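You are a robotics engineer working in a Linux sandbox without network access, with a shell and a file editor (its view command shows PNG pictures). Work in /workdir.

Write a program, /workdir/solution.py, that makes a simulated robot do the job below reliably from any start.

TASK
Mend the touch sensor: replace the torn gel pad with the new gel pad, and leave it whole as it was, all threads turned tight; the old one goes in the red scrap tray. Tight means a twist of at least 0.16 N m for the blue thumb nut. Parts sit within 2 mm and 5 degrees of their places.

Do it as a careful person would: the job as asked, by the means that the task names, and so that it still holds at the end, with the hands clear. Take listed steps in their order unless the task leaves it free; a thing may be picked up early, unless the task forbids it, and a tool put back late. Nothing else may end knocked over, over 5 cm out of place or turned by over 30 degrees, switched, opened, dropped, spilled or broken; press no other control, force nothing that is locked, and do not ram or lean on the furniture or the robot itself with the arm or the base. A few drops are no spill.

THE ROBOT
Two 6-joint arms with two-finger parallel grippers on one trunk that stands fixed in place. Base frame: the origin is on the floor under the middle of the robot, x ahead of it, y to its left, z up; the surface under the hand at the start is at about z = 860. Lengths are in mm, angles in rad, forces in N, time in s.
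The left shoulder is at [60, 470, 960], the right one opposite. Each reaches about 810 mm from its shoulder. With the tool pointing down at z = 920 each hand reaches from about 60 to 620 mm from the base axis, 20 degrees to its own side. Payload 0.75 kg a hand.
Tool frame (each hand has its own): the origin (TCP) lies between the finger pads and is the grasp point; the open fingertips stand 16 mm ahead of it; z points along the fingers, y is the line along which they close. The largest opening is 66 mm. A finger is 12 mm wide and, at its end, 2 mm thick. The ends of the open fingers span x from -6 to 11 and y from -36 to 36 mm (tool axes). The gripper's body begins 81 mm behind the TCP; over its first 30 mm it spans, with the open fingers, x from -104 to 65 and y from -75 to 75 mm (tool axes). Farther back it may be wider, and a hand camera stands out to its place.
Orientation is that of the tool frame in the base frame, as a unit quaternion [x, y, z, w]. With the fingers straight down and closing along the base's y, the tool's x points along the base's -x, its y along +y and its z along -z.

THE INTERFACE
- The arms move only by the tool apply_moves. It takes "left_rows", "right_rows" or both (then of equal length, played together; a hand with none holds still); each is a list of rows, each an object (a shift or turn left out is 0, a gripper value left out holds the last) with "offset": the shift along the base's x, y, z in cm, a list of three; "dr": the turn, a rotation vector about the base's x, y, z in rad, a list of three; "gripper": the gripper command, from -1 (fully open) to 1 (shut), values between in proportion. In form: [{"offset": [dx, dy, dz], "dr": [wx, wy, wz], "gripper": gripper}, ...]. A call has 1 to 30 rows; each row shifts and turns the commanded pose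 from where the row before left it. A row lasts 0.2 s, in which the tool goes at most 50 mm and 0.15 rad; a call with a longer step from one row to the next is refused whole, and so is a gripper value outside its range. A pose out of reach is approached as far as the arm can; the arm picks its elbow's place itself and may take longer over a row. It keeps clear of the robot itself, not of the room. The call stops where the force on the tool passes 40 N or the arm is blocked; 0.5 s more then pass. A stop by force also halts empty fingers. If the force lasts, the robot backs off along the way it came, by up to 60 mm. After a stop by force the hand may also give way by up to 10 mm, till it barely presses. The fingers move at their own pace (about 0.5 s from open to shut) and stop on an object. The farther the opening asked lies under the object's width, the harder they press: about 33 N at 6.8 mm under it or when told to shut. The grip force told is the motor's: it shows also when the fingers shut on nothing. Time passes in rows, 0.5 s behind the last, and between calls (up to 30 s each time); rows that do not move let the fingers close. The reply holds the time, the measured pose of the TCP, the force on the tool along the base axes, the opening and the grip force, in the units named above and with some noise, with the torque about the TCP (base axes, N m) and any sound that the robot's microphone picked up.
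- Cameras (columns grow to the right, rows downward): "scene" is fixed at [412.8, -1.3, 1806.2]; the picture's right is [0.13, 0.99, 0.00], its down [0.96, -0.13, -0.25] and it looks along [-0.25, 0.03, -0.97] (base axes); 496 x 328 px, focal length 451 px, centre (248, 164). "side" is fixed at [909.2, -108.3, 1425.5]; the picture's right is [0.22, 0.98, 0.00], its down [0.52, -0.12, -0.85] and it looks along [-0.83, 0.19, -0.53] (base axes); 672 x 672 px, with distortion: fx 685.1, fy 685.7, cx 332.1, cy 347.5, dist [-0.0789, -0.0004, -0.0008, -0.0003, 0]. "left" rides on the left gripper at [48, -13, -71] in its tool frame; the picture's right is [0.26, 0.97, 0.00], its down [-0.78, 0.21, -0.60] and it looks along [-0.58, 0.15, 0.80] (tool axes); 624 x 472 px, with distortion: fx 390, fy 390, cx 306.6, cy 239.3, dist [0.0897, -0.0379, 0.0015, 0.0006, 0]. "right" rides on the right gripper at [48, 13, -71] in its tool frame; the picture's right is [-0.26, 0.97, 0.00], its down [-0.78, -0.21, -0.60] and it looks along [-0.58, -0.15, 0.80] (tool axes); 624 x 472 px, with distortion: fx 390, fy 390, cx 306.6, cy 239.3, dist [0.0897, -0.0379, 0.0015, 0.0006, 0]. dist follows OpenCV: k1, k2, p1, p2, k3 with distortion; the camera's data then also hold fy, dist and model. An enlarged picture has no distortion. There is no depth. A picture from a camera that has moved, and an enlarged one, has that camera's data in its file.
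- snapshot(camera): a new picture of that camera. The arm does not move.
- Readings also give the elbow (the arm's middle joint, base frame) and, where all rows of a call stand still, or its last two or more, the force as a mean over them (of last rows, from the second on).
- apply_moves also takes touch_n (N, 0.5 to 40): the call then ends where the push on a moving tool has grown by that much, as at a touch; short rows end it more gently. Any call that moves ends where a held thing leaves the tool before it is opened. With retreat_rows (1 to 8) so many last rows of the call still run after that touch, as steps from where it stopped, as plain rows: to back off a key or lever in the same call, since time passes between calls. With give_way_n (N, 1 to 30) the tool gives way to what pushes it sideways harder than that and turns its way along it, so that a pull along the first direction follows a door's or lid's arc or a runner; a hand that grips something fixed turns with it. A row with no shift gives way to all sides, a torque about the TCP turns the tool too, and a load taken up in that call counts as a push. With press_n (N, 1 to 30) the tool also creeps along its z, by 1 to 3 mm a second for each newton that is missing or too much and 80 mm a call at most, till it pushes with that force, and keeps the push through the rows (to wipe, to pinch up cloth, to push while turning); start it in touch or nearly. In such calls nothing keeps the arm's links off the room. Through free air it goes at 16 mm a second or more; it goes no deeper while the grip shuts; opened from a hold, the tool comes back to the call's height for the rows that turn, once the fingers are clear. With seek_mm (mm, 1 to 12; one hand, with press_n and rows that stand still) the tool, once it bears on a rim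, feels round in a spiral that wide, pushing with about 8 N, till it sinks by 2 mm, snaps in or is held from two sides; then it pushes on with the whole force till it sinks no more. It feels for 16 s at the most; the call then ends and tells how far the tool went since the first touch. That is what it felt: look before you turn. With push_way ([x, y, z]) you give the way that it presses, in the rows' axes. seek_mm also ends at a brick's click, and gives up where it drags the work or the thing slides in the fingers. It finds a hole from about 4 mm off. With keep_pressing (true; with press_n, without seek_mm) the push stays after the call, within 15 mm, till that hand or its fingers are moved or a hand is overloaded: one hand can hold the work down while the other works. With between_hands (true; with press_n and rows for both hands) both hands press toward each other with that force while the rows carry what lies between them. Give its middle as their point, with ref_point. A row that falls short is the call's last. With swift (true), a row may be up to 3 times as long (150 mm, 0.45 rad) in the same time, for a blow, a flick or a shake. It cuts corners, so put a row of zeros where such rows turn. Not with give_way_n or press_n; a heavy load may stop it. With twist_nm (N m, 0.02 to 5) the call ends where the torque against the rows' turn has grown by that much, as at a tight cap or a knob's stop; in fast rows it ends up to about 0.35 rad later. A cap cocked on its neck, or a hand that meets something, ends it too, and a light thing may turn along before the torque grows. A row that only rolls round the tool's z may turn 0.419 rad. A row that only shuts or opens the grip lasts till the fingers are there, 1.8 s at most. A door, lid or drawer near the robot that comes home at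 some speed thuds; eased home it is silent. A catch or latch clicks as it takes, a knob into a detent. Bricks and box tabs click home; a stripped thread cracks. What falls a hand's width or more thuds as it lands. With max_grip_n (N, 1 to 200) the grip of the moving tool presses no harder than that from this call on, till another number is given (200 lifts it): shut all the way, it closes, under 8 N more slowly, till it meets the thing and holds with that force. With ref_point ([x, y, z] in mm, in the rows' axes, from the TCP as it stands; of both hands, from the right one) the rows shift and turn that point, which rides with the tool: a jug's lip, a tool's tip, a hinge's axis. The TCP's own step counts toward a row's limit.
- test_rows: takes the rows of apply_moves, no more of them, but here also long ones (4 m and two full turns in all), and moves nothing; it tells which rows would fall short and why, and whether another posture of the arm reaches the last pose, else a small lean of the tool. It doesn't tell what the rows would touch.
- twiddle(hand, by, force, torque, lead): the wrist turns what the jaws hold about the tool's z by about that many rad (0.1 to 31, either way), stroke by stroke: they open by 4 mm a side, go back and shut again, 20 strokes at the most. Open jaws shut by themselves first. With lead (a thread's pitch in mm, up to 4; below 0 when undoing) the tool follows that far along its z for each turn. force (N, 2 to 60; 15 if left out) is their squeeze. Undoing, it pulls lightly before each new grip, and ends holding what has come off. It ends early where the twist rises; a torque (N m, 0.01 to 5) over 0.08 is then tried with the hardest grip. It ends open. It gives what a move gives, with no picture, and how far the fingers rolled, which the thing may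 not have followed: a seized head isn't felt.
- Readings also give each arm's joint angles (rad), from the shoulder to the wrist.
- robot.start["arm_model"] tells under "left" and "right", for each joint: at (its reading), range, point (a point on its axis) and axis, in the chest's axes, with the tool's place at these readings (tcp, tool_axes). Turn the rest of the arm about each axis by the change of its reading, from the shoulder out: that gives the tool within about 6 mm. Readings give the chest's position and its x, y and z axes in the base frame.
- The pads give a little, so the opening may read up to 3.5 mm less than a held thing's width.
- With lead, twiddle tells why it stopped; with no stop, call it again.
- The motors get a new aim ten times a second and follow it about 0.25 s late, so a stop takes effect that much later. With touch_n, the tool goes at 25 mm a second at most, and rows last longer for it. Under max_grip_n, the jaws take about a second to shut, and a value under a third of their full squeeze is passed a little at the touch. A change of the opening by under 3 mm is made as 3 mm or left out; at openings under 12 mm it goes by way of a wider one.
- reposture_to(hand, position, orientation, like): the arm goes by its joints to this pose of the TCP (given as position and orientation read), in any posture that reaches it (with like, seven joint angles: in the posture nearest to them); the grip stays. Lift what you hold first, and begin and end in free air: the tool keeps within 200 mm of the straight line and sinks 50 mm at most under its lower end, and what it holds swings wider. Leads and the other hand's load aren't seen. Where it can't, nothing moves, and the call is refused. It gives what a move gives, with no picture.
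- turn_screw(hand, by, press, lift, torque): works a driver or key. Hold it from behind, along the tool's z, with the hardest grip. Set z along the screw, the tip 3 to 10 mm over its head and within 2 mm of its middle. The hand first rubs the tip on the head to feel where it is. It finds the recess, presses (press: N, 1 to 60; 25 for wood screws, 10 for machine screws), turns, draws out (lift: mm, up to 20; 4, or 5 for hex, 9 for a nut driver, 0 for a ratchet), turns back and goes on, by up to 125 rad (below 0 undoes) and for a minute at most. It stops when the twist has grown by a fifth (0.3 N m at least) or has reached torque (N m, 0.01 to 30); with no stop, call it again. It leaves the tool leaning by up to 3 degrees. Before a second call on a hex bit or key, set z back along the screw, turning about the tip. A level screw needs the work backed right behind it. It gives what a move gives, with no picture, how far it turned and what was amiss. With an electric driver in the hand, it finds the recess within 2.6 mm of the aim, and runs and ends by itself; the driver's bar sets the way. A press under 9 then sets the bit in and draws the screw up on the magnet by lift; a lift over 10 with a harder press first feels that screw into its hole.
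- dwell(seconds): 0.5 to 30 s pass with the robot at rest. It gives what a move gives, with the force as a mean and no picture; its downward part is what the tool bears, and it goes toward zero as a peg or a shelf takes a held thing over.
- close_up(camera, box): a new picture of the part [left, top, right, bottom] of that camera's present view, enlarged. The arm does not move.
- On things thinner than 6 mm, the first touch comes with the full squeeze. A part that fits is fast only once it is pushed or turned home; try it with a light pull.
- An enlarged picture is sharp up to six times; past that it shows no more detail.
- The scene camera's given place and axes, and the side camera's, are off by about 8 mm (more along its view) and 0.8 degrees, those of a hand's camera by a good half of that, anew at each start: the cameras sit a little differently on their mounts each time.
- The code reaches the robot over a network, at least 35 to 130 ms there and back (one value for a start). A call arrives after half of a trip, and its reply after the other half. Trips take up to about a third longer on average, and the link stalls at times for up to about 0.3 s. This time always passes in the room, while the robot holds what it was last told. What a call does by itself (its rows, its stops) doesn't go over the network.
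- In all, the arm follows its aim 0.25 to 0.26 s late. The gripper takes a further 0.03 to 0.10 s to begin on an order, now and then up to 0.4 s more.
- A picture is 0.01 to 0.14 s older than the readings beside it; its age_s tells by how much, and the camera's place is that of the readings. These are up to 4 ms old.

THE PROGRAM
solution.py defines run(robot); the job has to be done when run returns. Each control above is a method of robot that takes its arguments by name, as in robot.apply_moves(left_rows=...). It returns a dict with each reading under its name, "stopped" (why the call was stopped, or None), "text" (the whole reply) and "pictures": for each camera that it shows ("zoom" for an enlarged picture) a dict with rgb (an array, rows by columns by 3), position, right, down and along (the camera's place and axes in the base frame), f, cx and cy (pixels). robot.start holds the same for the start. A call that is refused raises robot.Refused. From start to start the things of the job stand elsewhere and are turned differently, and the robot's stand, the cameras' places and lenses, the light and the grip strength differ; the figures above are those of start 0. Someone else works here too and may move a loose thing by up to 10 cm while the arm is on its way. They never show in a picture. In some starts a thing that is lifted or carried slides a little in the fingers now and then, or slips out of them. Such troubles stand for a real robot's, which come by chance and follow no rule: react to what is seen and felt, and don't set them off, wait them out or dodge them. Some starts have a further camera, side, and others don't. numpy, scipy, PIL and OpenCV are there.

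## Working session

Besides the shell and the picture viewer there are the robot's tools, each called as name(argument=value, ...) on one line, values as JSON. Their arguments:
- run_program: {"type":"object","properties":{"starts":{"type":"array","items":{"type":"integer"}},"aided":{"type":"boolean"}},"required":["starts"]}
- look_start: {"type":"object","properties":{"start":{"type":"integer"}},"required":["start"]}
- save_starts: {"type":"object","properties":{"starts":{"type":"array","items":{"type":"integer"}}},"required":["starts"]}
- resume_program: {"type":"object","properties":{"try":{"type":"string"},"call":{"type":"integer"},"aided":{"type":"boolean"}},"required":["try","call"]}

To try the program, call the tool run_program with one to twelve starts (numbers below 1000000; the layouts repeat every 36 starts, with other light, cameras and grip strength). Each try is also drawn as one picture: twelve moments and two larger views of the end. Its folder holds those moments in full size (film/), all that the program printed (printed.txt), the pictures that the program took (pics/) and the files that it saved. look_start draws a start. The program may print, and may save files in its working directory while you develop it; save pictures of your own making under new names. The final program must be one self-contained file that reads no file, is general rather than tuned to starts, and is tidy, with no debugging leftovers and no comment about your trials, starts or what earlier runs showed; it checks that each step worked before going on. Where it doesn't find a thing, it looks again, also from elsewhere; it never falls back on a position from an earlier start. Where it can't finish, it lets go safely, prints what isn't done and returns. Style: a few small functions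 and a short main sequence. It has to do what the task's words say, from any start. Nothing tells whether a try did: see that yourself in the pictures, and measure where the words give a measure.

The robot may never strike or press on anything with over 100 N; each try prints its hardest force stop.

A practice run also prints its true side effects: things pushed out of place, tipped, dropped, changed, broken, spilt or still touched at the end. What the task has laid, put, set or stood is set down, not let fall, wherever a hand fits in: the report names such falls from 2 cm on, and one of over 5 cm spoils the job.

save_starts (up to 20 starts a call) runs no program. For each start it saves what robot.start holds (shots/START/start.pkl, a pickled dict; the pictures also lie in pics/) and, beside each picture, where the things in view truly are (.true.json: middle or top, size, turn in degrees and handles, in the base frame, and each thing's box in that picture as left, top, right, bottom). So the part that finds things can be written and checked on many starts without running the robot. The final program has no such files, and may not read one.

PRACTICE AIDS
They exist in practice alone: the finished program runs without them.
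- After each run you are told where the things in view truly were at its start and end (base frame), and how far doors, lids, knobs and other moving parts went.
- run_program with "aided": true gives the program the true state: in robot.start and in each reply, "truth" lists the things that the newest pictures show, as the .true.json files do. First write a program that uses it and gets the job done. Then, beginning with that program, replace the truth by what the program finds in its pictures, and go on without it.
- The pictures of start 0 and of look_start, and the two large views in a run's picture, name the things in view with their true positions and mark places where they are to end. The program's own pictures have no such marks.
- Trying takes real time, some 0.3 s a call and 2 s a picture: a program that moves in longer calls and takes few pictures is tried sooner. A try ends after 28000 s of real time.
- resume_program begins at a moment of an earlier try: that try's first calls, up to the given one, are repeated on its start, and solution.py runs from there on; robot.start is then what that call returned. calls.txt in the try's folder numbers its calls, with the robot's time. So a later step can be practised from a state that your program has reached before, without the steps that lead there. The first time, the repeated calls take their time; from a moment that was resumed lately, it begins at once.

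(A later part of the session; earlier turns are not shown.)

```bash
cd /workdir; ls; ls src dev runs; cat src/a_geometry.py
```

```text
dev
m_scene0.png
m_scene1.png
m_scene2.png
mont.py
pics
reach.py
runs
shots
solution.py
src
start0
summ.py
t.png
tile.py
dev:
a2.py
a3.py
c1.py
c2.py
core.py
ctl.py
d1.py
d2.py
dbg.py
dims.py
e1.py
e2.py
e3.py
e4.py
e5.py
e6.py
e7.py
e8.py
e9.py
f1.py
mounts.pkl
off.py
roll.pkl
shapes.py
v1.py
v2.py
v3.py
v4.py
v5.py
v6.py
v7.py
vis.py
xlib.py

runs:
003_start0
004_start0
005_start0
005_start4
006_start27
006_start28
007_start6
007_start8
008_start6
009_start0
010_start0
011_start0
012_start0
013_start0

src:
a_geometry.py
b_view.py
c_hand.py
"""Replace the touch sensor's torn gel pad: open the sensor, scrap the old pad, fit the new one, close it tight."""
import cv2
import numpy as np
from scipy.spatial.transform import Rotation

inv, norm = np.linalg.inv, np.linalg.norm
TABLE = 860.0
TIP = 16.0
DOWN = np.diag([-1.0, 1.0, -1.0])


class Mishap(Exception):
    """A step did not work out and may be tried again."""


# ---------------------------------------------------------------- geometry

def turn(vector):
    return Rotation.from_rotvec(vector).as_matrix()


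def pose(position=(0, 0, 0), rotation=np.eye(3)):
    T = np.eye(4)
    T[:3, :3], T[:3, 3] = rotation, position
    return T


def level(position=(0, 0, 0), yaw=0.0):
    return pose(position, turn([0, 0, yaw]))


def yaw_of(T):
    return np.arctan2(T[1, 0], T[0, 0])


def apply(T, points):
    return np.asarray(points, float) @ T[:3, :3].T + T[:3, 3]


def shifted(T, step):
    """T moved by a shift and, if six numbers are given, turned about its own origin."""
    return pose(T[:3, 3] + step[:3], turn(step[3:]) @ T[:3, :3] if len(step) > 3 else T[:3, :3])


def raised(T, height):
    return shifted(T, [0, 0, height])


def step_to(goal, T):
    return np.r_[goal[:3, 3] - T[:3, 3], Rotation.from_matrix(goal[:3, :3] @ T[:3, :3].T).as_rotvec()]


def apart(A, B):
    return norm(A[:2, 3] - B[:2, 3])


def tool_at(T, height, yaw=0.0):
    """The tool pointing down on a frame, with its fingertips this high over the origin."""
    return T @ level((0, 0, height + TIP), yaw) @ pose(rotation=DOWN)


def grid(*axes):
    return np.stack(np.meshgrid(*axes), -1).reshape(-1, len(axes))


def spread(reach, pitch):
    run = np.arange(-reach, reach + 0.01, pitch)
    return grid(run, run, [0.0])


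# ---------------------------------------------------------------- shapes

def box(length, width, radius=0.0):
    angle = np.linspace(0, np.pi / 2, 4 if radius else 1)
    corner = np.c_[length / 2 - radius + radius * np.cos(angle), width / 2 - radius + radius * np.sin(angle)]
    return np.vstack([corner, (corner * [-1, 1])[::-1], -corner, (corner * [1, -1])[::-1]])


def disc(diameter, x=0.0):
    angle = np.arange(24) * np.pi / 12
    return np.c_[x + diameter / 2 * np.cos(angle), diameter / 2 * np.sin(angle)]


class Prism:
    """A convex outline between two heights; `shown` names its top, bottom and upright edges that can be seen."""

    def __init__(self, outline, bottom, top, shown="tbu", solid=True):
        self.outline, self.bottom, self.top, self.shown, self.solid = outline, bottom, top, shown, solid
        sides = np.roll(outline, -1, 0) - outline
        self.run = np.r_[0, np.cumsum(norm(sides, axis=1))]
        self.way = np.c_[sides / norm(sides, axis=1)[:, None], np.zeros(len(sides))]
        self.normal = np.vstack([np.cross(self.way, [0, 0, 1]), [0, 0, 1], [0, 0, -1]])
        self.offset = np.r_[(self.normal[:-2, :2] * outline).sum(1), top, -bottom]
        self.corners = np.vstack([np.c_[outline, np.full(len(outline), z)] for z in (bottom, top)])

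    def moved(self, x, y, z):
        return Prism(self.outline + [x, y], self.bottom + z, self.top + z, self.shown, self.solid)

    def edges(self, eye, gap):
        """Rows of point and direction along the edges that face the eye."""
        facing = (self.normal @ eye > self.offset)[:-2]
        run = np.arange(gap / 2, self.run[-1], gap)
        side = np.searchsorted(self.run, run) - 1
        ring = np.c_[self.corners[side] + self.way[side] * (run - self.run[side])[:, None], self.way[side]]
        rows = [np.zeros((0, 6))]
        if "t" in self.shown:
            rows.append(ring + [0, 0, self.top - self.bottom, 0, 0, 0])
        if "b" in self.shown:
            rows.append(ring[facing[side]])
        if "u" in self.shown:
            for x, y in self.outline[facing != np.roll(facing, 1)]:
                rows += [[x, y, z, 0, 0, 1] for z in np.arange(self.bottom + gap / 2, self.top, gap)]
        return np.vstack(rows)

    def hides(self, eye, points):
        rate = (points - eye) @ self.normal.T + 1e-9
        cut = (self.offset - 0.2 - self.normal @ eye) / rate
        return self.solid & (np.where(rate < 0, cut, 0).max(1) < np.where(rate > 0, cut, 1).min(1).clip(max=1))


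class Finger:
    """One finger's outline in the tool frame, as the hand's camera sees it."""

    def __init__(self, side, opening):
        tip = np.array([[-1.2, 0, TIP], [8.6, 0, TIP], [8.6, 2.07, TIP], [-1.2, 2.07, TIP]])
        root = tip + 45 * np.array([[-0.37, 0.104, -1], [0.204, 0.104, -1], [0.204, 0.438, -1], [-0.37, 0.438, -1]])
        self.corners = (np.vstack([tip, root]) + [0, opening / 2, 0]) * [1, side, 1]

    def edges(self, eye, gap):
        rows = []
        for a, b, part in ((0, 1, 0.9), (0, 4, 0.8), (2, 6, 0.55)):
            length = norm(self.corners[b] - self.corners[a])
            way = (self.corners[b] - self.corners[a]) / length
            rows += [np.r_[self.corners[a] + way * run, way] for run in np.arange(1.2, part * length, gap)]
        return np.array(rows)

    def hides(self, eye, points):
        return np.zeros(len(points), bool)


def fingers(opening):
    return [Finger(-1, opening), Finger(1, opening)]


def hand_hull(opening):
    """Points on the outside of the fingers, the camera and the gripper's body, in the tool frame."""
    jaws = [[x, side * (opening / 2 + 2 + 0.44 * h), TIP - h]
            for h in range(0, 91, 15) for x in (-2 - 0.37 * h, 0, 9 + 0.2 * h) for side in (-1, 1)]
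    camera = [[x, y, z] for x, z in ((32, -56), (55, -68), (80, -82)) for y in (-36, -12, 12, 36)]
    return np.vstack([jaws, camera, grid(np.linspace(-104, 65, 7), np.linspace(-75, 75, 6), [-81])])


STUD = 43.0
STUDS = {x: [Prism(disc(5.9, x), 64.6, 80, "u"), Prism(disc(3.9, x), 80, 81, "t")] for x in (-STUD, STUD)}
BODY = [Prism(box(123.3, 83.3), 0, 17.9, "t"), Prism(box(49.7, 43.7, 2), 20.3, 55.6),
        Prism(box(37, 31.1), 50, 55.6, "t", False), *[Prism(disc(11, x), 20, 64.6, "tu") for x in STUDS],
        *STUDS[-STUD], *STUDS[STUD]]
NUT = [Prism(disc(21.8), 4.3, 13), Prism(disc(6.4), 0, 13, "t", False)]
BEZEL = [Prism(box(109.8, 43.8, 12), -0.3, 7.4), Prism(box(26.3, 21.2), 0, 7.4, "t", False),
         *[Prism(disc(7.4, x), 0, 7.4, "t", False) for x in STUDS]]
PAD = [Prism(box(36.1, 30.1), 1.7, 15.7), Prism(box(25.5, 19.9, 2), 15.7, 25.4, "tu")]
TRAY = [Prism(box(110, 85, 8), 0, 26, "t"), Prism(box(104, 79, 5), 4, 26, "t", False)]

# Lowest and highest hue, saturation and value; the hue is OpenCV's, plus 20 so that red does not wrap.
GREEN, BLUE, RED = ((80, 100, 35), (115, 255, 255)), ((122, 155, 45), (135, 255, 255)), ((12, 115, 60), (24, 255, 255))
PALE_BLUE, GREY, BLACK = ((120, 55, 60), (134, 175, 255)), ((0, 0, 45), (180, 75, 200)), ((0, 0, 0), (180, 255, 85))
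WOOD = ((28, 50, 60), (45, 255, 255))
```

```bash
cd /workdir; cat src/b_view.py
```

```text
# ---------------------------------------------------------------- seeing

def camera_place(picture):
    axes = np.array([picture["right"], picture["down"], picture["along"]]).T
    return pose(picture["position"], Rotation.from_matrix(axes).as_matrix())


def coloured(rgb, colour):
    hsv = cv2.cvtColor(rgb, cv2.COLOR_RGB2HSV)
    hsv[..., 0] = (hsv[..., 0] + 20) % 180
    return cv2.inRange(hsv, *colour) // 255


class View:
    """A picture, with the pose of the camera that took it."""

    def __init__(self, picture, place):
        self.rgb, self.place = picture["rgb"], place
        self.focal = np.array([picture["f"], picture.get("fy", picture["f"])])
        self.centre = np.array([picture["cx"], picture["cy"]]) - 0.5
        self.distortion = np.array(picture.get("dist", np.zeros(5)), float)
        self.tone = cv2.GaussianBlur(np.log(self.rgb.astype(np.float32) + 15), (0, 0), 0.7)
        self.free = np.ones(self.rgb.shape[:2], np.uint8)

    def project(self, points):
        local = apply(inv(self.place), points)
        x, y = np.moveaxis(local[..., :2] / local[..., 2:].clip(min=5), -1, 0)
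        k1, k2, p1, p2, k3 = self.distortion
        r = np.minimum(x * x + y * y, 1.5)
        gain = 1 + k1 * r + k2 * r ** 2 + k3 * r ** 3
        bent = [x * gain + 2 * p1 * x * y + p2 * (r + 2 * x * x), y * gain + p1 * (r + 2 * y * y) + 2 * p2 * x * y]
        return np.stack(bent, -1) * self.focal + self.centre

    def on_plane(self, pixels, z):
        flat = (np.asarray(pixels, float) - self.centre) / self.focal
        flat = cv2.undistortPoints(flat.reshape(-1, 1, 2), np.eye(3), self.distortion).reshape(-1, 2)
        rays = np.c_[flat, np.ones(len(flat))] @ self.place[:3, :3].T
        return self.place[:3, 3] + rays * (z - self.place[2, 3]) / rays[:, 2:].clip(max=-0.01)

    def read(self, image, pixels, outside=cv2.BORDER_REPLICATE):
        pixels = pixels.astype(np.float32)
        return cv2.remap(image, pixels[..., 0], pixels[..., 1], cv2.INTER_LINEAR, borderMode=outside)

    def cover(self, shape, T, margin=4):
        """Leave out of later fits what this shape hides."""
        for part in shape:
            hull = cv2.convexHull(self.project(apply(T, part.corners)).clip(-9999, 9999).astype(np.int32))
            cv2.fillConvexPoly(self.free, hull, 0)
            cv2.polylines(self.free, [hull], True, 0, 2 * margin)

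    def patches(self, colour, size, z):
        """Level poses of the patches of this colour and about this size at height z, the best match first."""
        mask = coloured(cv2.medianBlur(self.rgb, 3), colour) * self.free
        found = []
        for contour in cv2.findContours(mask, cv2.RETR_EXTERNAL, cv2.CHAIN_APPROX_NONE)[0]:
            if len(contour) > 12:
                middle, sides, angle = cv2.minAreaRect(self.on_plane(contour[:, 0], z)[:, :2].astype(np.float32))
                misfit = abs(np.log((np.sort(sides)[::-1] + 1) / size)).max()
                if misfit < 0.55 and middle[0] < 640:
                    found.append((misfit, level((*middle, z), np.radians(angle + 90 * (sides[1] > sides[0])))))
        return [T for _, T in sorted(found, key=lambda item: item[0])]

    def outline(self, shape, T, gap):
        """The shape's edge points in its own frame, their pixels, the normals there, and which are in sight."""
        eye = apply(inv(T), self.place[:3, 3])
        rows = np.vstack([part.edges(eye, gap) for part in shape])
        rows = rows[~np.any([part.hides(eye, rows[:, :3]) for part in shape], 0)]
        pixels = self.project(apply(T, rows[:, :3]))
        way = self.project(apply(T, rows[:, :3] + 0.1 * rows[:, 3:])) - pixels
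        normals = way[:, ::-1] * [-1, 1] / (norm(way, axis=1)[:, None] + 1e-9)
        return rows[:, :3], pixels, normals, self.read(self.free, pixels[None], cv2.BORDER_CONSTANT)[0] > 0

    def edge_near(self, pixels, normals, span):
        """Offset and strength of the best edge within span pixels along each normal."""
        run = np.arange(-span - 1, span + 1.1, 0.5)
        line, along = pixels[:, None] + normals[:, None] * run[:, None], normals[:, None, ::-1] * [1, -1]
        profile = np.mean([self.read(self.tone, line + k * along) for k in (-1.5, 0, 1.5)], 0)
        rise = norm(profile[:, 2:] - profile[:, :-2], axis=2)
        before, at, after, run = rise[:, :-2], rise[:, 1:-1], rise[:, 2:], run[2:-2]
        score = (at >= np.maximum(before, after)) * np.minimum(at, 0.12 + 0.2 * at) * np.exp(-0.8 * (run / span) ** 2)
        best = np.arange(len(pixels)), score.argmax(1)
        fine = 0.25 * (before - after)[best] / np.minimum((before - 2 * at + after)[best], -1e-6)
        return run[best[1]] + fine.clip(-0.5, 0.5), at[best] * (score[best] > 0)

    def search(self, shape, starts, shifts, keep=3):
        """The few shifted starts whose outline lies best on the picture's edges."""
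        soft = cv2.GaussianBlur(self.tone, (0, 0), 1.5)
        found = []
        for start in starts:
            points, _, normals, _ = self.outline(shape, start, 3.0)
            pixels = self.project(apply(start, points) + shifts[:, None])
            contrast = norm(self.read(soft, pixels + 3 * normals) - self.read(soft, pixels - 3 * normals), axis=2)
            score = np.where(self.read(self.free, pixels, cv2.BORDER_CONSTANT), contrast.clip(max=0.5), 0.15).mean(1)
            found += [(score[i], shifted(start, shifts[i])) for i in np.argsort(-score)[:keep]]
        return [T for _, T in sorted(found, key=lambda item: -item[0])[:keep]]

    def fit(self, shape, start, doubt, spans=(8, 5, 3, 2), gap=1.2):
        """Pull the outline onto the picture's edges; gives the pose and the share of the outline that matches."""
        change, prior = np.zeros(6), np.diag(1 / np.square(doubt))
        for span in spans:
            T = shifted(start, change)
            points, pixels, normals, seen = self.outline(shape, T, gap)
            if seen.sum() < max(20, 0.3 * len(seen)):
                return T, 0.0
            points, pixels, normals = points[seen], pixels[seen], normals[seen]
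            offset, strength = self.edge_near(pixels, normals, span)
            trust = ((strength - 0.03) / 0.08).clip(0, 1)
            slope = np.stack([((self.project(apply(shifted(T, d), points)) - pixels) * normals).sum(1) / d.sum()
                              for d in np.diag([0.01] * 3 + [1e-4] * 3)], 1)
            for width in np.geomspace(span, max(span / 5, 0.6), 6):
                weight = trust / (1 + (offset / width) ** 2) ** 2 / (2 * width) ** 2
                step = np.linalg.solve(slope.T @ (slope * weight[:, None]) + prior,
                                       slope.T @ (weight * offset) - prior @ change)
                change, offset = change + step, offset - slope @ step
        return shifted(start, change), np.mean((abs(offset) < 1) & (trust > 0.3))

    def locate(self, shape, starts, shifts, doubt):
        fits = [self.fit(shape, start, doubt) for start in self.search(shape, starts, shifts) + starts[:1]]
        return max(fits, key=lambda fit: fit[1])
```

```bash
cd /workdir; cat src/c_hand.py
```

```text
# ---------------------------------------------------------------- the hands

class Hand:
    """One arm. Its poses are the readings, with the skew that its camera finds taken out of the orientation."""
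    SPAN, WRIST, CLEAR = 578.0, 200.0, TABLE + TIP + 125

    def __init__(self, robot, side):
        self.robot, self.side, self.reply = robot, side, robot.start
        model = robot.start["arm_model"][side]
        self.shoulder = np.add(model["point"][1], robot.start["chest position"])
        self.roll_sense = -np.sign(np.dot(model["axis"][6], model["tool_axes"][2]))
        self.skew, self.looks, self.aim = np.eye(3), 0, DOWN
        self.told_mount, self.mount = inv(self.pose) @ camera_place(robot.start["pictures"][side]), None
        self.held, self.grip = None, None

    def reading(self, name):
        return np.array(self.reply[f"{self.side}_{name}"], float)

    def outward(self, position):
        """The turn about the upright that points the base's x from the shoulder to a position."""
        return turn([0, 0, np.arctan2(position[1] - self.shoulder[1], position[0] - self.shoulder[0])])

    def skew_at(self, position):
        return self.outward(position) @ self.skew @ self.outward(position).T

    @property
    def read_pose(self):
        return pose(self.reading("position"), Rotation.from_quat(self.reading("orientation")).as_matrix())

    @property
    def pose(self):
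        T = self.read_pose
        return pose(T[:3, 3], self.skew_at(T[:3, 3]) @ T[:3, :3])

    @property
    def opening(self):
        return float(self.reading("gripper_width"))

    @property
    def wound(self):
        return self.roll_sense * self.reading("joint angles")[6]

    def wind(self, T):
        """The wrist's roll at a tool pose."""
        return yaw_of(pose(rotation=self.outward(T[:3, 3]).T @ T[:3, :3] @ DOWN))

    def leaning(self, T):
        """T, leant outward as far as it takes to reach it with ease, and that angle."""
        out = self.outward(T[:3, 3])
        angles, back = np.arange(0, 1, 0.02), -self.WRIST * T[:3, 2]
        wrists = T[:3, 3] + Rotation.from_rotvec(np.outer(-angles, out[:, 1])).apply(back)
        angle = angles[np.argmin(norm(wrists - self.shoulder, axis=1).clip(min=self.SPAN))]
        return shifted(T, np.r_[0, 0, 0, -angle * out[:, 1]]), angle

    def play(self, rows, **options):
        for i in range(0, len(rows), 30):
            self.reply = self.robot.apply_moves(**{self.side + "_rows": rows[i:i + 30]}, **options)
            for row in rows[i:i + 30]:
                self.aim = turn(row.get("dr", [0, 0, 0])) @ self.aim
            why = self.reply["stopped"]
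            if why and "as was asked" in why:
                return True
            if why:
                self.aim = self.read_pose[:3, :3]
                raise Mishap(f"the {self.side} hand {why}")
        return False

    def shift(self, step, pace=35.0, rest=0, **options):
        step = np.r_[step, 0, 0, 0][:6]
        count = int(max(norm(step[:3]) / pace, norm(step[3:]) / 0.13)) + 1
        unit = np.repeat([0.1, 0.001], 3)
        parts = np.diff(np.round(np.linspace(0, step, count + 1) / unit) * unit, axis=0)
        rows = [{"offset": list(part[:3] / 10), "dr": list(part[3:])} for part in parts]
        return self.play(rows + [{"offset": [0, 0, 0]}] * rest, **options)

    def move(self, goal, pace=35.0):
        goal = pose(goal[:3, 3], self.skew_at(goal[:3, 3]).T @ goal[:3, :3])
        self.shift(step_to(goal, self.read_pose), pace, rest=1)

    def roll_rows(self, goal, pace=0.41, lead=0.0):
        """Rows that turn the wrist alone to this roll, which grows anticlockwise as seen from above."""
        count = int(abs(goal - self.wound) / pace) + 1
        angle = (goal - self.wound) / count
        return [{"dr": list(-angle * self.aim[:, 2]), "offset": [0, 0, lead * angle / (20 * np.pi)]}] * count

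    def rise(self):
        if self.pose[2, 3] < self.CLEAR - 12:
            self.move(self.leaning(raised(self.pose, self.CLEAR + 6 - self.pose[2, 3]))[0], 20)

    def travel(self, goal):
        """Go to a pose, above everything on the table unless it is close by."""
        if apart(goal, self.pose) > 25 or abs(self.wind(goal) - self.wound) > 0.4:
            self.rise()
            if abs(self.wind(goal) - self.wound) > 0.6:
                self.play(self.roll_rows(self.wind(goal)))
            if goal[2, 3] < self.CLEAR - 12:
                self.move(self.leaning(raised(goal, self.CLEAR - goal[2, 3]))[0])
        self.move(self.leaning(goal)[0], 25)

    def aside(self):
        goal = pose(self.shoulder + [200, 0, 170], DOWN)
        if apart(goal, self.pose) > 25:
            self.travel(goal)

    def glide(self, goal, within=1.0):
        """Come down on a position, mending on the way the sideways miss that the joints' friction leaves."""
        for _ in range(12):
            miss = goal[:3, 3] - self.pose[:3, 3]
            if miss[2] > -1.5 and (norm(miss[:2]) < within or miss[2] > 2):
                break
            self.shift(np.r_[0.7 * miss[:2], np.clip(miss[2], min(-4, 0.5 * miss[2]), 0)], 8)

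    def touch_down(self, depth):
        return self.shift([0, 0, -depth], 3, touch_n=5)

    def jaws(self, opening, **options):
        self.play([{"gripper": 1 - min(opening, 66) / 33}], **options)

    def view(self):
        """A picture from the hand's camera, whose place on the hand is found once from the fingers' outline."""
        picture = self.robot.snapshot(camera=self.side)["pictures"][self.side]
        if self.mount is None:
            shifts = grid(*[np.arange(-9, 9.1, 1.2)] * 2, np.arange(-18, 18.1, 2)) @ self.told_mount[:3, :3].T
            view = View(picture, self.told_mount)
            T, _ = view.locate(fingers(self.opening), [pose()], shifts, np.repeat([8, 0.006], 3))
            self.mount = inv(T) @ self.told_mount
        tool = camera_place(picture) @ inv(self.told_mount)
        view = View(picture, pose(tool[:3, 3], self.skew_at(tool[:3, 3]) @ tool[:3, :3]) @ self.mount)
        view.tool = view.place @ inv(self.mount)
        view.cover(fingers(self.opening), view.tool)
        return view

    def straighten(self, T):
        """A thing that stands level was seen at T: learn the skew from its tilt, and give its level pose."""
        here, tilt = self.pose[:3, 3], np.cross(T[:3, 2], [0, 0, 1])
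        fix = turn(tilt * (1 if self.looks < 2 else 0.5))
        self.skew, self.looks = self.outward(here).T @ fix @ self.outward(here) @ self.skew, self.looks + 1
        return level(here + fix @ (T[:3, 3] - here), yaw_of(T))
```

```bash
cd /workdir; cat dev/dbg.py; echo ------; cat dev/e9.py; echo -----; cat dev/core.py | sed -n 1,400p | grep -n "class Hand" 
```

```text
import pickle
np.set_printoptions(precision=2,suppress=True,linewidth=200)
_log=open('log.txt','w'); _n=[0]
def note(*a): print(*[round(float(x),2) if isinstance(x,(float,np.floating)) else x for x in a],file=_log,flush=True)
def state(h,tag=''): note(tag,'t',h.reply['t'],'p',h.pose[:3,3],'tilt',np.degrees(h.pose[:2,2]),'lag',np.degrees(step_to(pose(rotation=h.aim),pose(rotation=h.skew.T@h.pose[:3,:3]))[3:]),'f',h.reading('contact_force'),'tq',h.reading('wrist_torque'),'w',h.reading('gripper_width'),'gf',h.reading('finger_force'),'q6',h.reading('joint angles')[6],h.reply['stopped'] or '')
def extra(r): return ' | '.join(l for l in r['text'].split('\n') if not l.startswith(('left','right','chest','t:')))
def keep(h,view,tag,**more):
    _n[0]+=1; name=f'{_n[0]:03d}_{tag}'
    pickle.dump(dict(rgb=view.rgb,place=view.place,focal=view.focal,centre=view.centre,dist=view.distortion,free=view.free,tool=h.pose,w=float(h.reading('gripper_width')),side=h.side,mount=h.mount,skew=h.skew,**more),open(name+'.pkl','wb'))
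    im=view.rgb[:,:,::-1].copy()
    if hasattr(view,'debug'):
        for (u,v),g in zip(*view.debug):
            if 0<=u<im.shape[1]-1 and 0<=v<im.shape[0]-1: im[int(v+.5),int(u+.5)]=(0,255,255) if g else (0,0,255)
    cv2.imwrite(name+'.jpg',im,[1,95])
def side(robot,p,tag,half=65):
    pic=robot.start['pictures'].get('side')
    if 'cam' not in side.__dict__: side.cam=pic or robot.snapshot(camera='side')['pictures']['side']
    u,v=View(side.cam).project(np.array([p],float))[0]; u=np.clip(u,half,672-half); v=np.clip(v,half,672-half)
    r=robot.close_up(camera='side',box=[int(u-half),int(v-half),int(u+half),int(v+half)]); _n[0]+=1
    cv2.imwrite(f'{_n[0]:03d}_side_{tag}.jpg',r['pictures']['zoom']['rgb'][:,:,::-1],[1,95])
    if 'truth' in r: note('   truth',[(t['name'][:9],t['centre'],t['yaw'],t['tilt']) for t in r['truth'] if t['name'] in('sensor body','bezel','blue thumb nut','gel pad','torn gel pad')])
    return r
def thing(r,name): return [t for t in r['truth'] if t['name']==name]
def revive(robot,start,pkl):
    now=robot.start; first=pickle.load(open(f'/workdir/shots/{start}/start.pkl','rb')); k=pickle.load(open(pkl,'rb'))
    class Fake: pass
    f=Fake(); f.start=first; hs=[Hand(f,s) for s in('left','right')]
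    for h in hs:
        h.robot=robot; h.reply=now if 'left_position' in now else robot.dwell(seconds=.5); h.aim=Rotation.from_quat(h.reading('orientation')).as_matrix()
        if h.side==k['side']: h.mount,h.skew=k['mount'],k['skew']
    if 'side' in first['pictures']: side.cam=first['pictures']['side']
    return hs
def q6(h): return float(h.reading('joint angles')[6])
------
def lower(L,P,z,yaw,name):
    L.move(above(P,0,110,yaw)); L.move(above(P,0,z+14,yaw)); state(L,'over')
    L.shift([0,0,-30],3,rest=0,touch_n=5); state(L,'touched'); note(extra(L.reply))
def run(robot):
    L,R=revive(robot,0,'/workdir/runs/012_start0/016_open_sensor.pkl')
    S=level([327.98,60.7,857.34],np.radians(-112.67))
    L.glide(above(S,0,95,0),2); keep(L,L.view(),'pad_above',T=S); L.jaws(44)
    L.glide(above(S,0,60,0),1,7); L.shift([0,0,4]); state(L); keep(L,L.view(),'pad_around',T=S)
    L.jaws(0); state(L,'grip'); L.shift([0,0,25],3); state(L,'lifted'); keep(L,L.view(),'pad_held',T=S); L.shift([0,0,30]); keep(L,L.view(),'pad_held',T=S); side(robot,apply(S,[0,0,70]),'up',50)
    P=level([400,-20,S[2,3]],yaw_of(S)); L.shift([0,0,20]); lower(L,P,10,0,'pad')
    L.jaws(50); state(L,'released'); L.shift([0,0,40]); keep(L,L.view(),'old_table',T=P); L.shift([0,0,90])
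    L.jaws(66)
    for yaw,x,y,z in((0,0,0,95),(0,-25,0,130),(np.pi/2,0,-25,100),(np.pi/2,0,-30,140),(np.pi,25,0,110)):
        L.move(above(S,x,z,yaw,y)); keep(L,L.view(),'bare',T=S)
    side(robot,apply(S,[0,0,50]),'bare',35)
    N=level([405,241,857],np.radians(-85)); L.move(above(S,0,130,np.pi/2))
    for yaw,x,y,z in((np.pi/2,0,0,130),(np.pi/2,0,-10,50),(0,0,0,45),(0,25,0,50)):
        L.move(above(N,x,z,yaw,y)); keep(L,L.view(),'new',T=N)
    T=level([298,-195,857],np.radians(-63))
    for yaw,x,y,z in((np.pi/2,0,0,130),(0,0,0,90)):
        R.move(above(T,x,z,yaw,y)); keep(R,R.view(),'tray',T=T)
-----
237:class Hand:
```

```bash
cd /workdir; cat reach.py; python3 reach.py; cat shots/0/pics/*scene*.true.json | head -c 3500; ls shots/0 shots/0/pics
```

```text
import json,pickle,glob,numpy as np
for i in range(36):
    s=pickle.load(open(f'shots/{i}/start.pkl','rb'))
    th={}
    for f in glob.glob(f'shots/{i}/pics/*.true.json'):
        for t in json.load(open(f))['things']:
            th.setdefault(t['name'],t)
    b=th['sensor body']; c=np.array(b['centre'][:2]); a=np.radians(b['yaw']); u=np.array([np.cos(a),np.sin(a)])
    tray=th.get('scrap tray',{}).get('centre') or th.get('red scrap tray',{}).get('top')
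    o=f'{i:2d} '
    for h in ['left','right']:
        sh=np.array(s['arm_model'][h]['point'][1][:2])
        d=lambda p: int(np.linalg.norm(np.array(p[:2])-sh))
        o+=f"{h} {sh} nuts {d(c+43*u)} {d(c-43*u)} mid {d(c)} pad {d(th['gel pad']['centre'])} tray {d(tray) if tray else None} | "
    print(o,tray)
 0 left [ 60. 470.] nuts 514 464 mid 487 pad 414 tray 706 | right [  60. -470.] nuts 547 633 mid 590 pad 790 tray 363 |  [298.0, -195.0, 873.0]
 1 left [ 60. 470.] nuts 492 470 mid 479 pad 316 tray 624 | right [  60. -470.] nuts 611 696 mid 653 pad 833 tray 526 |  [390.0, -60.0, 873.0]
 2 left [ 60. 470.] nuts 556 537 mid 545 pad 393 tray 638 | right [  60. -470.] nuts 623 709 mid 666 pad 758 tray 462 |  [342.0, -103.0, 873.0]
 3 left [ 60. 470.] nuts 555 530 mid 541 pad 416 tray 619 | right [  60. -470.] nuts 641 726 mid 684 pad 802 tray 483 |  [346.0, -80.0, 873.0]
 4 left [ 60. 470.] nuts 529 466 mid 497 pad 447 tray 660 | right [  60. -470.] nuts 642 714 mid 677 pad 593 tray 446 |  [344.0, -126.0, 873.0]
 5 left [ 60. 470.] nuts 427 468 mid 446 pad 475 tray 669 | right [  60. -470.] nuts 723 791 mid 757 pad 918 tray 624 |  [504.0, -31.0, 864.0]
 6 left [ 60. 470.] nuts 651 566 mid 609 pad 474 tray 779 | right [  60. -470.] nuts 520 562 mid 540 pad 743 tray 470 |  [449.0, -205.0, 873.0]
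 7 left [ 60. 470.] nuts 593 510 mid 551 pad 475 tray 700 | right [  60. -470.] nuts 573 620 mid 596 pad 713 tray 364 |  [294.0, -190.0, 873.0]
 8 left [ 60. 470.] nuts 669 583 mid 626 pad 483 tray 765 | right [  60. -470.] nuts 515 545 mid 528 pad 704 tray 395 |  [373.0, -229.0, 873.0]
 9 left [ 60. 470.] nuts 454 424 mid 437 pad 356 tray 570 | right [  60. -470.] nuts 590 674 mid 632 pad 776 tray 477 |  [290.0, -52.0, 873.0]
10 left [ 60. 470.] nuts 556 512 mid 533 pad 456 tray 696 | right [  60. -470.] nuts 497 583 mid 540 pad 701 tray 396 |  [324.0, -174.0, 873.0]
11 left [ 60. 470.] nuts 536 486 mid 510 pad 493 tray 692 | right [  60. -470.] nuts 546 631 mid 588 pad 760 tray 460 |  [383.0, -142.0, 873.0]
12 left [ 60. 470.] nuts 517 474 mid 494 pad 370 tray 628 | right [  60. -470.] nuts 701 780 mid 741 pad 845 tray 648 |  [492.0, 14.0, 873.0]
13 left [ 60. 470.] nuts 565 481 mid 523 pad 471 tray 663 | right [  60. -470.] nuts 726 747 mid 735 pad 840 tray 524 |  [419.0, -88.0, 873.0]
14 left [ 60. 470.] nuts 662 610 mid 635 pad 549 tray 826 | right [  60. -470.] nuts 496 576 mid 536 pad 658 tray 421 |  [431.0, -269.0, 873.0]
15 left [ 60. 470.] nuts 516 432 mid 474 pad 371 tray 591 | right [  60. -470.] nuts 624 676 mid 649 pad 802 tray 496 |  [332.0, -55.0, 873.0]
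16 left [ 60. 470.] nuts 567 485 mid 526 pad 483 tray 649 | right [  60. -470.] nuts 680 672 mid 674 pad 825 tray 526 |  [411.0, -77.0, 873.0]
17 left [ 60. 470.] nuts 571 487 mid 529 pad 458 tray 745 | right [  60. -470.] nuts 611 621 mid 614 pad 738 tray 421 |  [384.0, -201.0, 873.0]
18 left [ 60. 470.] nuts 564 478 mid 521 pad 448 tray 716 | right [  60. -470.] nuts 517 566 mid 541 pad 689 tray 354 |  [297.0, -206.0, 873.0]
19 left [ 60. 470.] nuts 491 490 mid 489 pad 386 tray 658 | right [  60. -470.] nuts 701 786 mid 743 pad 935 tray 570 |  [454.0, -57.0, 873.0]
20 left [ 60. 470.] nuts 601 534 mid 567 pad 482 tray 687 | right [  60. -470.] nuts 645 707 mid 676 pad 765 tray 524 |  [436.0, -105.0, 873.0]
21 left [ 60. 470.] nuts 610 528 mid 569 pad 475 tray 720 | right [  60. -470.] nuts 621 665 mid 642 pad 750 tray 491 |  [431.0, -148.0, 873.0]
22 left [ 60. 470.] nuts 544 460 mid 502 pad 379 tray 706 | right [  60. -470.] nuts 619 664 mid 640 pad 714 tray 451 |  [385.0, -157.0, 873.0]
23 left [ 60. 470.] nuts 527 542 mid 533 pad 401 tray 678 | right [  60. -470.] nuts 624 703 mid 663 pad 885 tray 445 |  [358.0, -139.0, 873.0]
24 left [ 60. 470.] nuts 526 448 mid 487 pad 396 tray 626 | right [  60. -470.] nuts 752 729 mid 740 pad 846 tray 619 |  [469.0, -5.0, 873.0]
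25 left [ 60. 470.] nuts 561 477 mid 519 pad 518 tray 740 | right [  60. -470.] nuts 531 562 mid 545 pad 705 tray 410 |  [371.0, -202.0, 873.0]
26 left [ 60. 470.] nuts 397 333 mid 364 pad 287 tray 515 | right [  60. -470.] nuts 695 773 mid 733 pad 876 tray 583 |  [344.0, 40.0, 864.0]
27 left [ 60. 470.] nuts 547 472 mid 509 pad 583 tray 707 | right [  60. -470.] nuts 501 579 mid 540 pad 593 tray 473 |  [406.0, -147.0, 873.0]
28 left [ 60. 470.] nuts 589 507 mid 548 pad 357 tray 723 | right [  60. -470.] nuts 469 539 mid 503 pad 759 tray 388 |  [338.0, -198.0, 873.0]
29 left [ 60. 470.] nuts 512 433 mid 473 pad 385 tray 590 | right [  60. -470.] nuts 692 742 mid 716 pad 816 tray 564 |  [395.0, -16.0, 873.0]
30 left [ 60. 470.] nuts 481 395 mid 438 pad 281 tray 532 | right [  60. -470.] nuts 708 735 mid 720 pad 868 tray 508 |  [284.0, -13.0, 864.0]
31 left [ 60. 470.] nuts 417 409 mid 411 pad 427 tray 605 | right [  60. -470.] nuts 619 696 mid 657 pad 847 tray 499 |  [349.0, -62.0, 864.0]
32 left [ 60. 470.] nuts 466 427 mid 445 pad 321 tray 550 | right [  60. -470.] nuts 690 774 mid 732 pad 726 tray 590 |  [383.0, 24.0, 864.0]
33 left [ 60. 470.] nuts 456 390 mid 422 pad 376 tray 588 | right [  60. -470.] nuts 677 750 mid 713 pad 900 tray 522 |  [355.0, -39.0, 873.0]
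34 left [ 60. 470.] nuts 367 338 mid 350 pad 633 tray 545 | right [  60. -470.] nuts 698 784 mid 741 pad 560 tray 520 |  [311.0, -14.0, 864.0]
35 left [ 60. 470.] nuts 457 418 mid 436 pad 278 tray 596 | right [  60. -470.] nuts 710 792 mid 751 pad 796 tray 503 |  [344.0, -54.0, 864.0]
{"time_s": 0.0, "things": [{"name": "sensor body", "centre": [323.0, 59.0, 900.0], "size": [125.0, 85.0, 81.0], "yaw": -112.0, "tilt": 0, "foot_top_z": [860.0, 941.0], "box": [240, 208, 308, 263]}, {"name": "gel pad", "centre": [405.0, 241.0, 873.0], "size": [36.0, 30.0, 27.0], "yaw": -85.0, "tilt": 0, "foot_top_z": [860.0, 887.0], "box": [356, 254, 379, 273]}, {"name": "bezel", "centre": [323.0, 59.0, 930.0], "size": [110.0, 44.0, 8.0], "yaw": -112.0, "tilt": 0, "foot_top_z": [926.0, 934.0], "box": [247, 216, 304, 249]}, {"name": "blue thumb nut", "centre": [338.0, 99.0, 940.0], "size": [22.0, 22.0, 13.0], "yaw": -112.0, "tilt": 0, "foot_top_z": [934.0, 947.0], "box": [292, 231, 303, 243]}, {"name": "blue thumb nut", "centre": [307.0, 19.0, 940.0], "size": [22.0, 22.0, 13.0], "yaw": -112.0, "tilt": 0, "foot_top_z": [934.0, 947.0], "box": [249, 220, 260, 232]}, {"name": "torn gel pad", "centre": [323.0, 59.0, 923.0], "size": [36.0, 30.0, 27.0], "yaw": -112.0, "tilt": 0, "foot_top_z": [910.0, 937.0], "box": [268, 225, 283, 239]}, {"name": "red scrap tray", "top": [298.0, -195.0, 864.0], "size": [104.0, 79.0], "yaw": -63.0}, {"name": "scrap tray", "centre": [298.0, -195.0, 873.0], "size": [110.0, 85.0, 26.0], "yaw": -63.0, "tilt": 0, "foot_top_z": [860.0, 886.0], "box": [118, 212, 184, 270]}, {"name": "ink pad", "centre": [540.0, 240.0, 866.0], "size": [100.0, 70.0, 12.0], "yaw": -94.0, "tilt": 0, "foot_top_z": [860.0, 872.0], "box": [353, 313, 405, 328]}, {"name": "kitchen scale tare button",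 "centre": [507.0, -142.0, 879.0], "handles": [[507.0, -142.0, 881.0]], "moves": "slides", "axis": [0.0, 0.0, -1.0], "now": -0.0, "shut_open": [0.0, 2.0]}, {"name": "rubber stamp", "centre": [540.0, 100.0, 899.0], "size": [62.0, 32.0, 78.0], "yaw": -82.0, "tilt": 0, "foot_top_z": [860.0, 938.0], "handles": [[540.0, 100.0, 921.0]]}, {"name": "stapler arm", "centre": [551.0, 430.0, 901.0], "handles": [[511.0, 440.0, 916.0]], "moves": "turns", "axis": [-0.26, -0.97, 0.0], "pivot": [607.0, 415.0, 884.0], "now": -0.0, "shut_open": [0.0, 9.0], "box": [475, 290, 496, 328]}, {"name": "stapler", "centre": [550.0, 430.0, 876.0], "size": [150.0, 38.0, 32.0], "yaw": -15.0, "tilt": 0, "foot_top_z": [860.0, 892.0], "box": [464, 286, 482, 328]}, {"name": "kitchen scale", "centre": [595.0, -90.0, 869.0], "size": [170.0, 220.0, 18.0], "yaw": -92.0, "tilt": 0, "foot_top_z": [860.0, 878.0], "box": [202, 323, 255, 328]}, {"name": "mug", "centre": [700.0, 280.0, 907.0], "size": [116.0, 78.0, 95.0], "yaw": 110.0, "tilt": 0, "foot_top_z": [860.0, 955.0], "handles": [[682.0, 330.0, 915.0]]}, {"name": "pen pot", "centre": [695.0, 110.0, 909.0], "size": [80.0, 80.0, 98.0], "yaw": -90.0, "tilt": 0, "foot_top_z": [860.0, 958.0]}]}shots/0:
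pics
start.pkl

shots/0/pics:
000_left.json
000_left.png
000_left.true.json
000_right.json
000_right.png
000_right.true.json
000_scene.json
000_scene.png
000_scene.true.json
000_side.json
000_side.png
000_side.true.json
```

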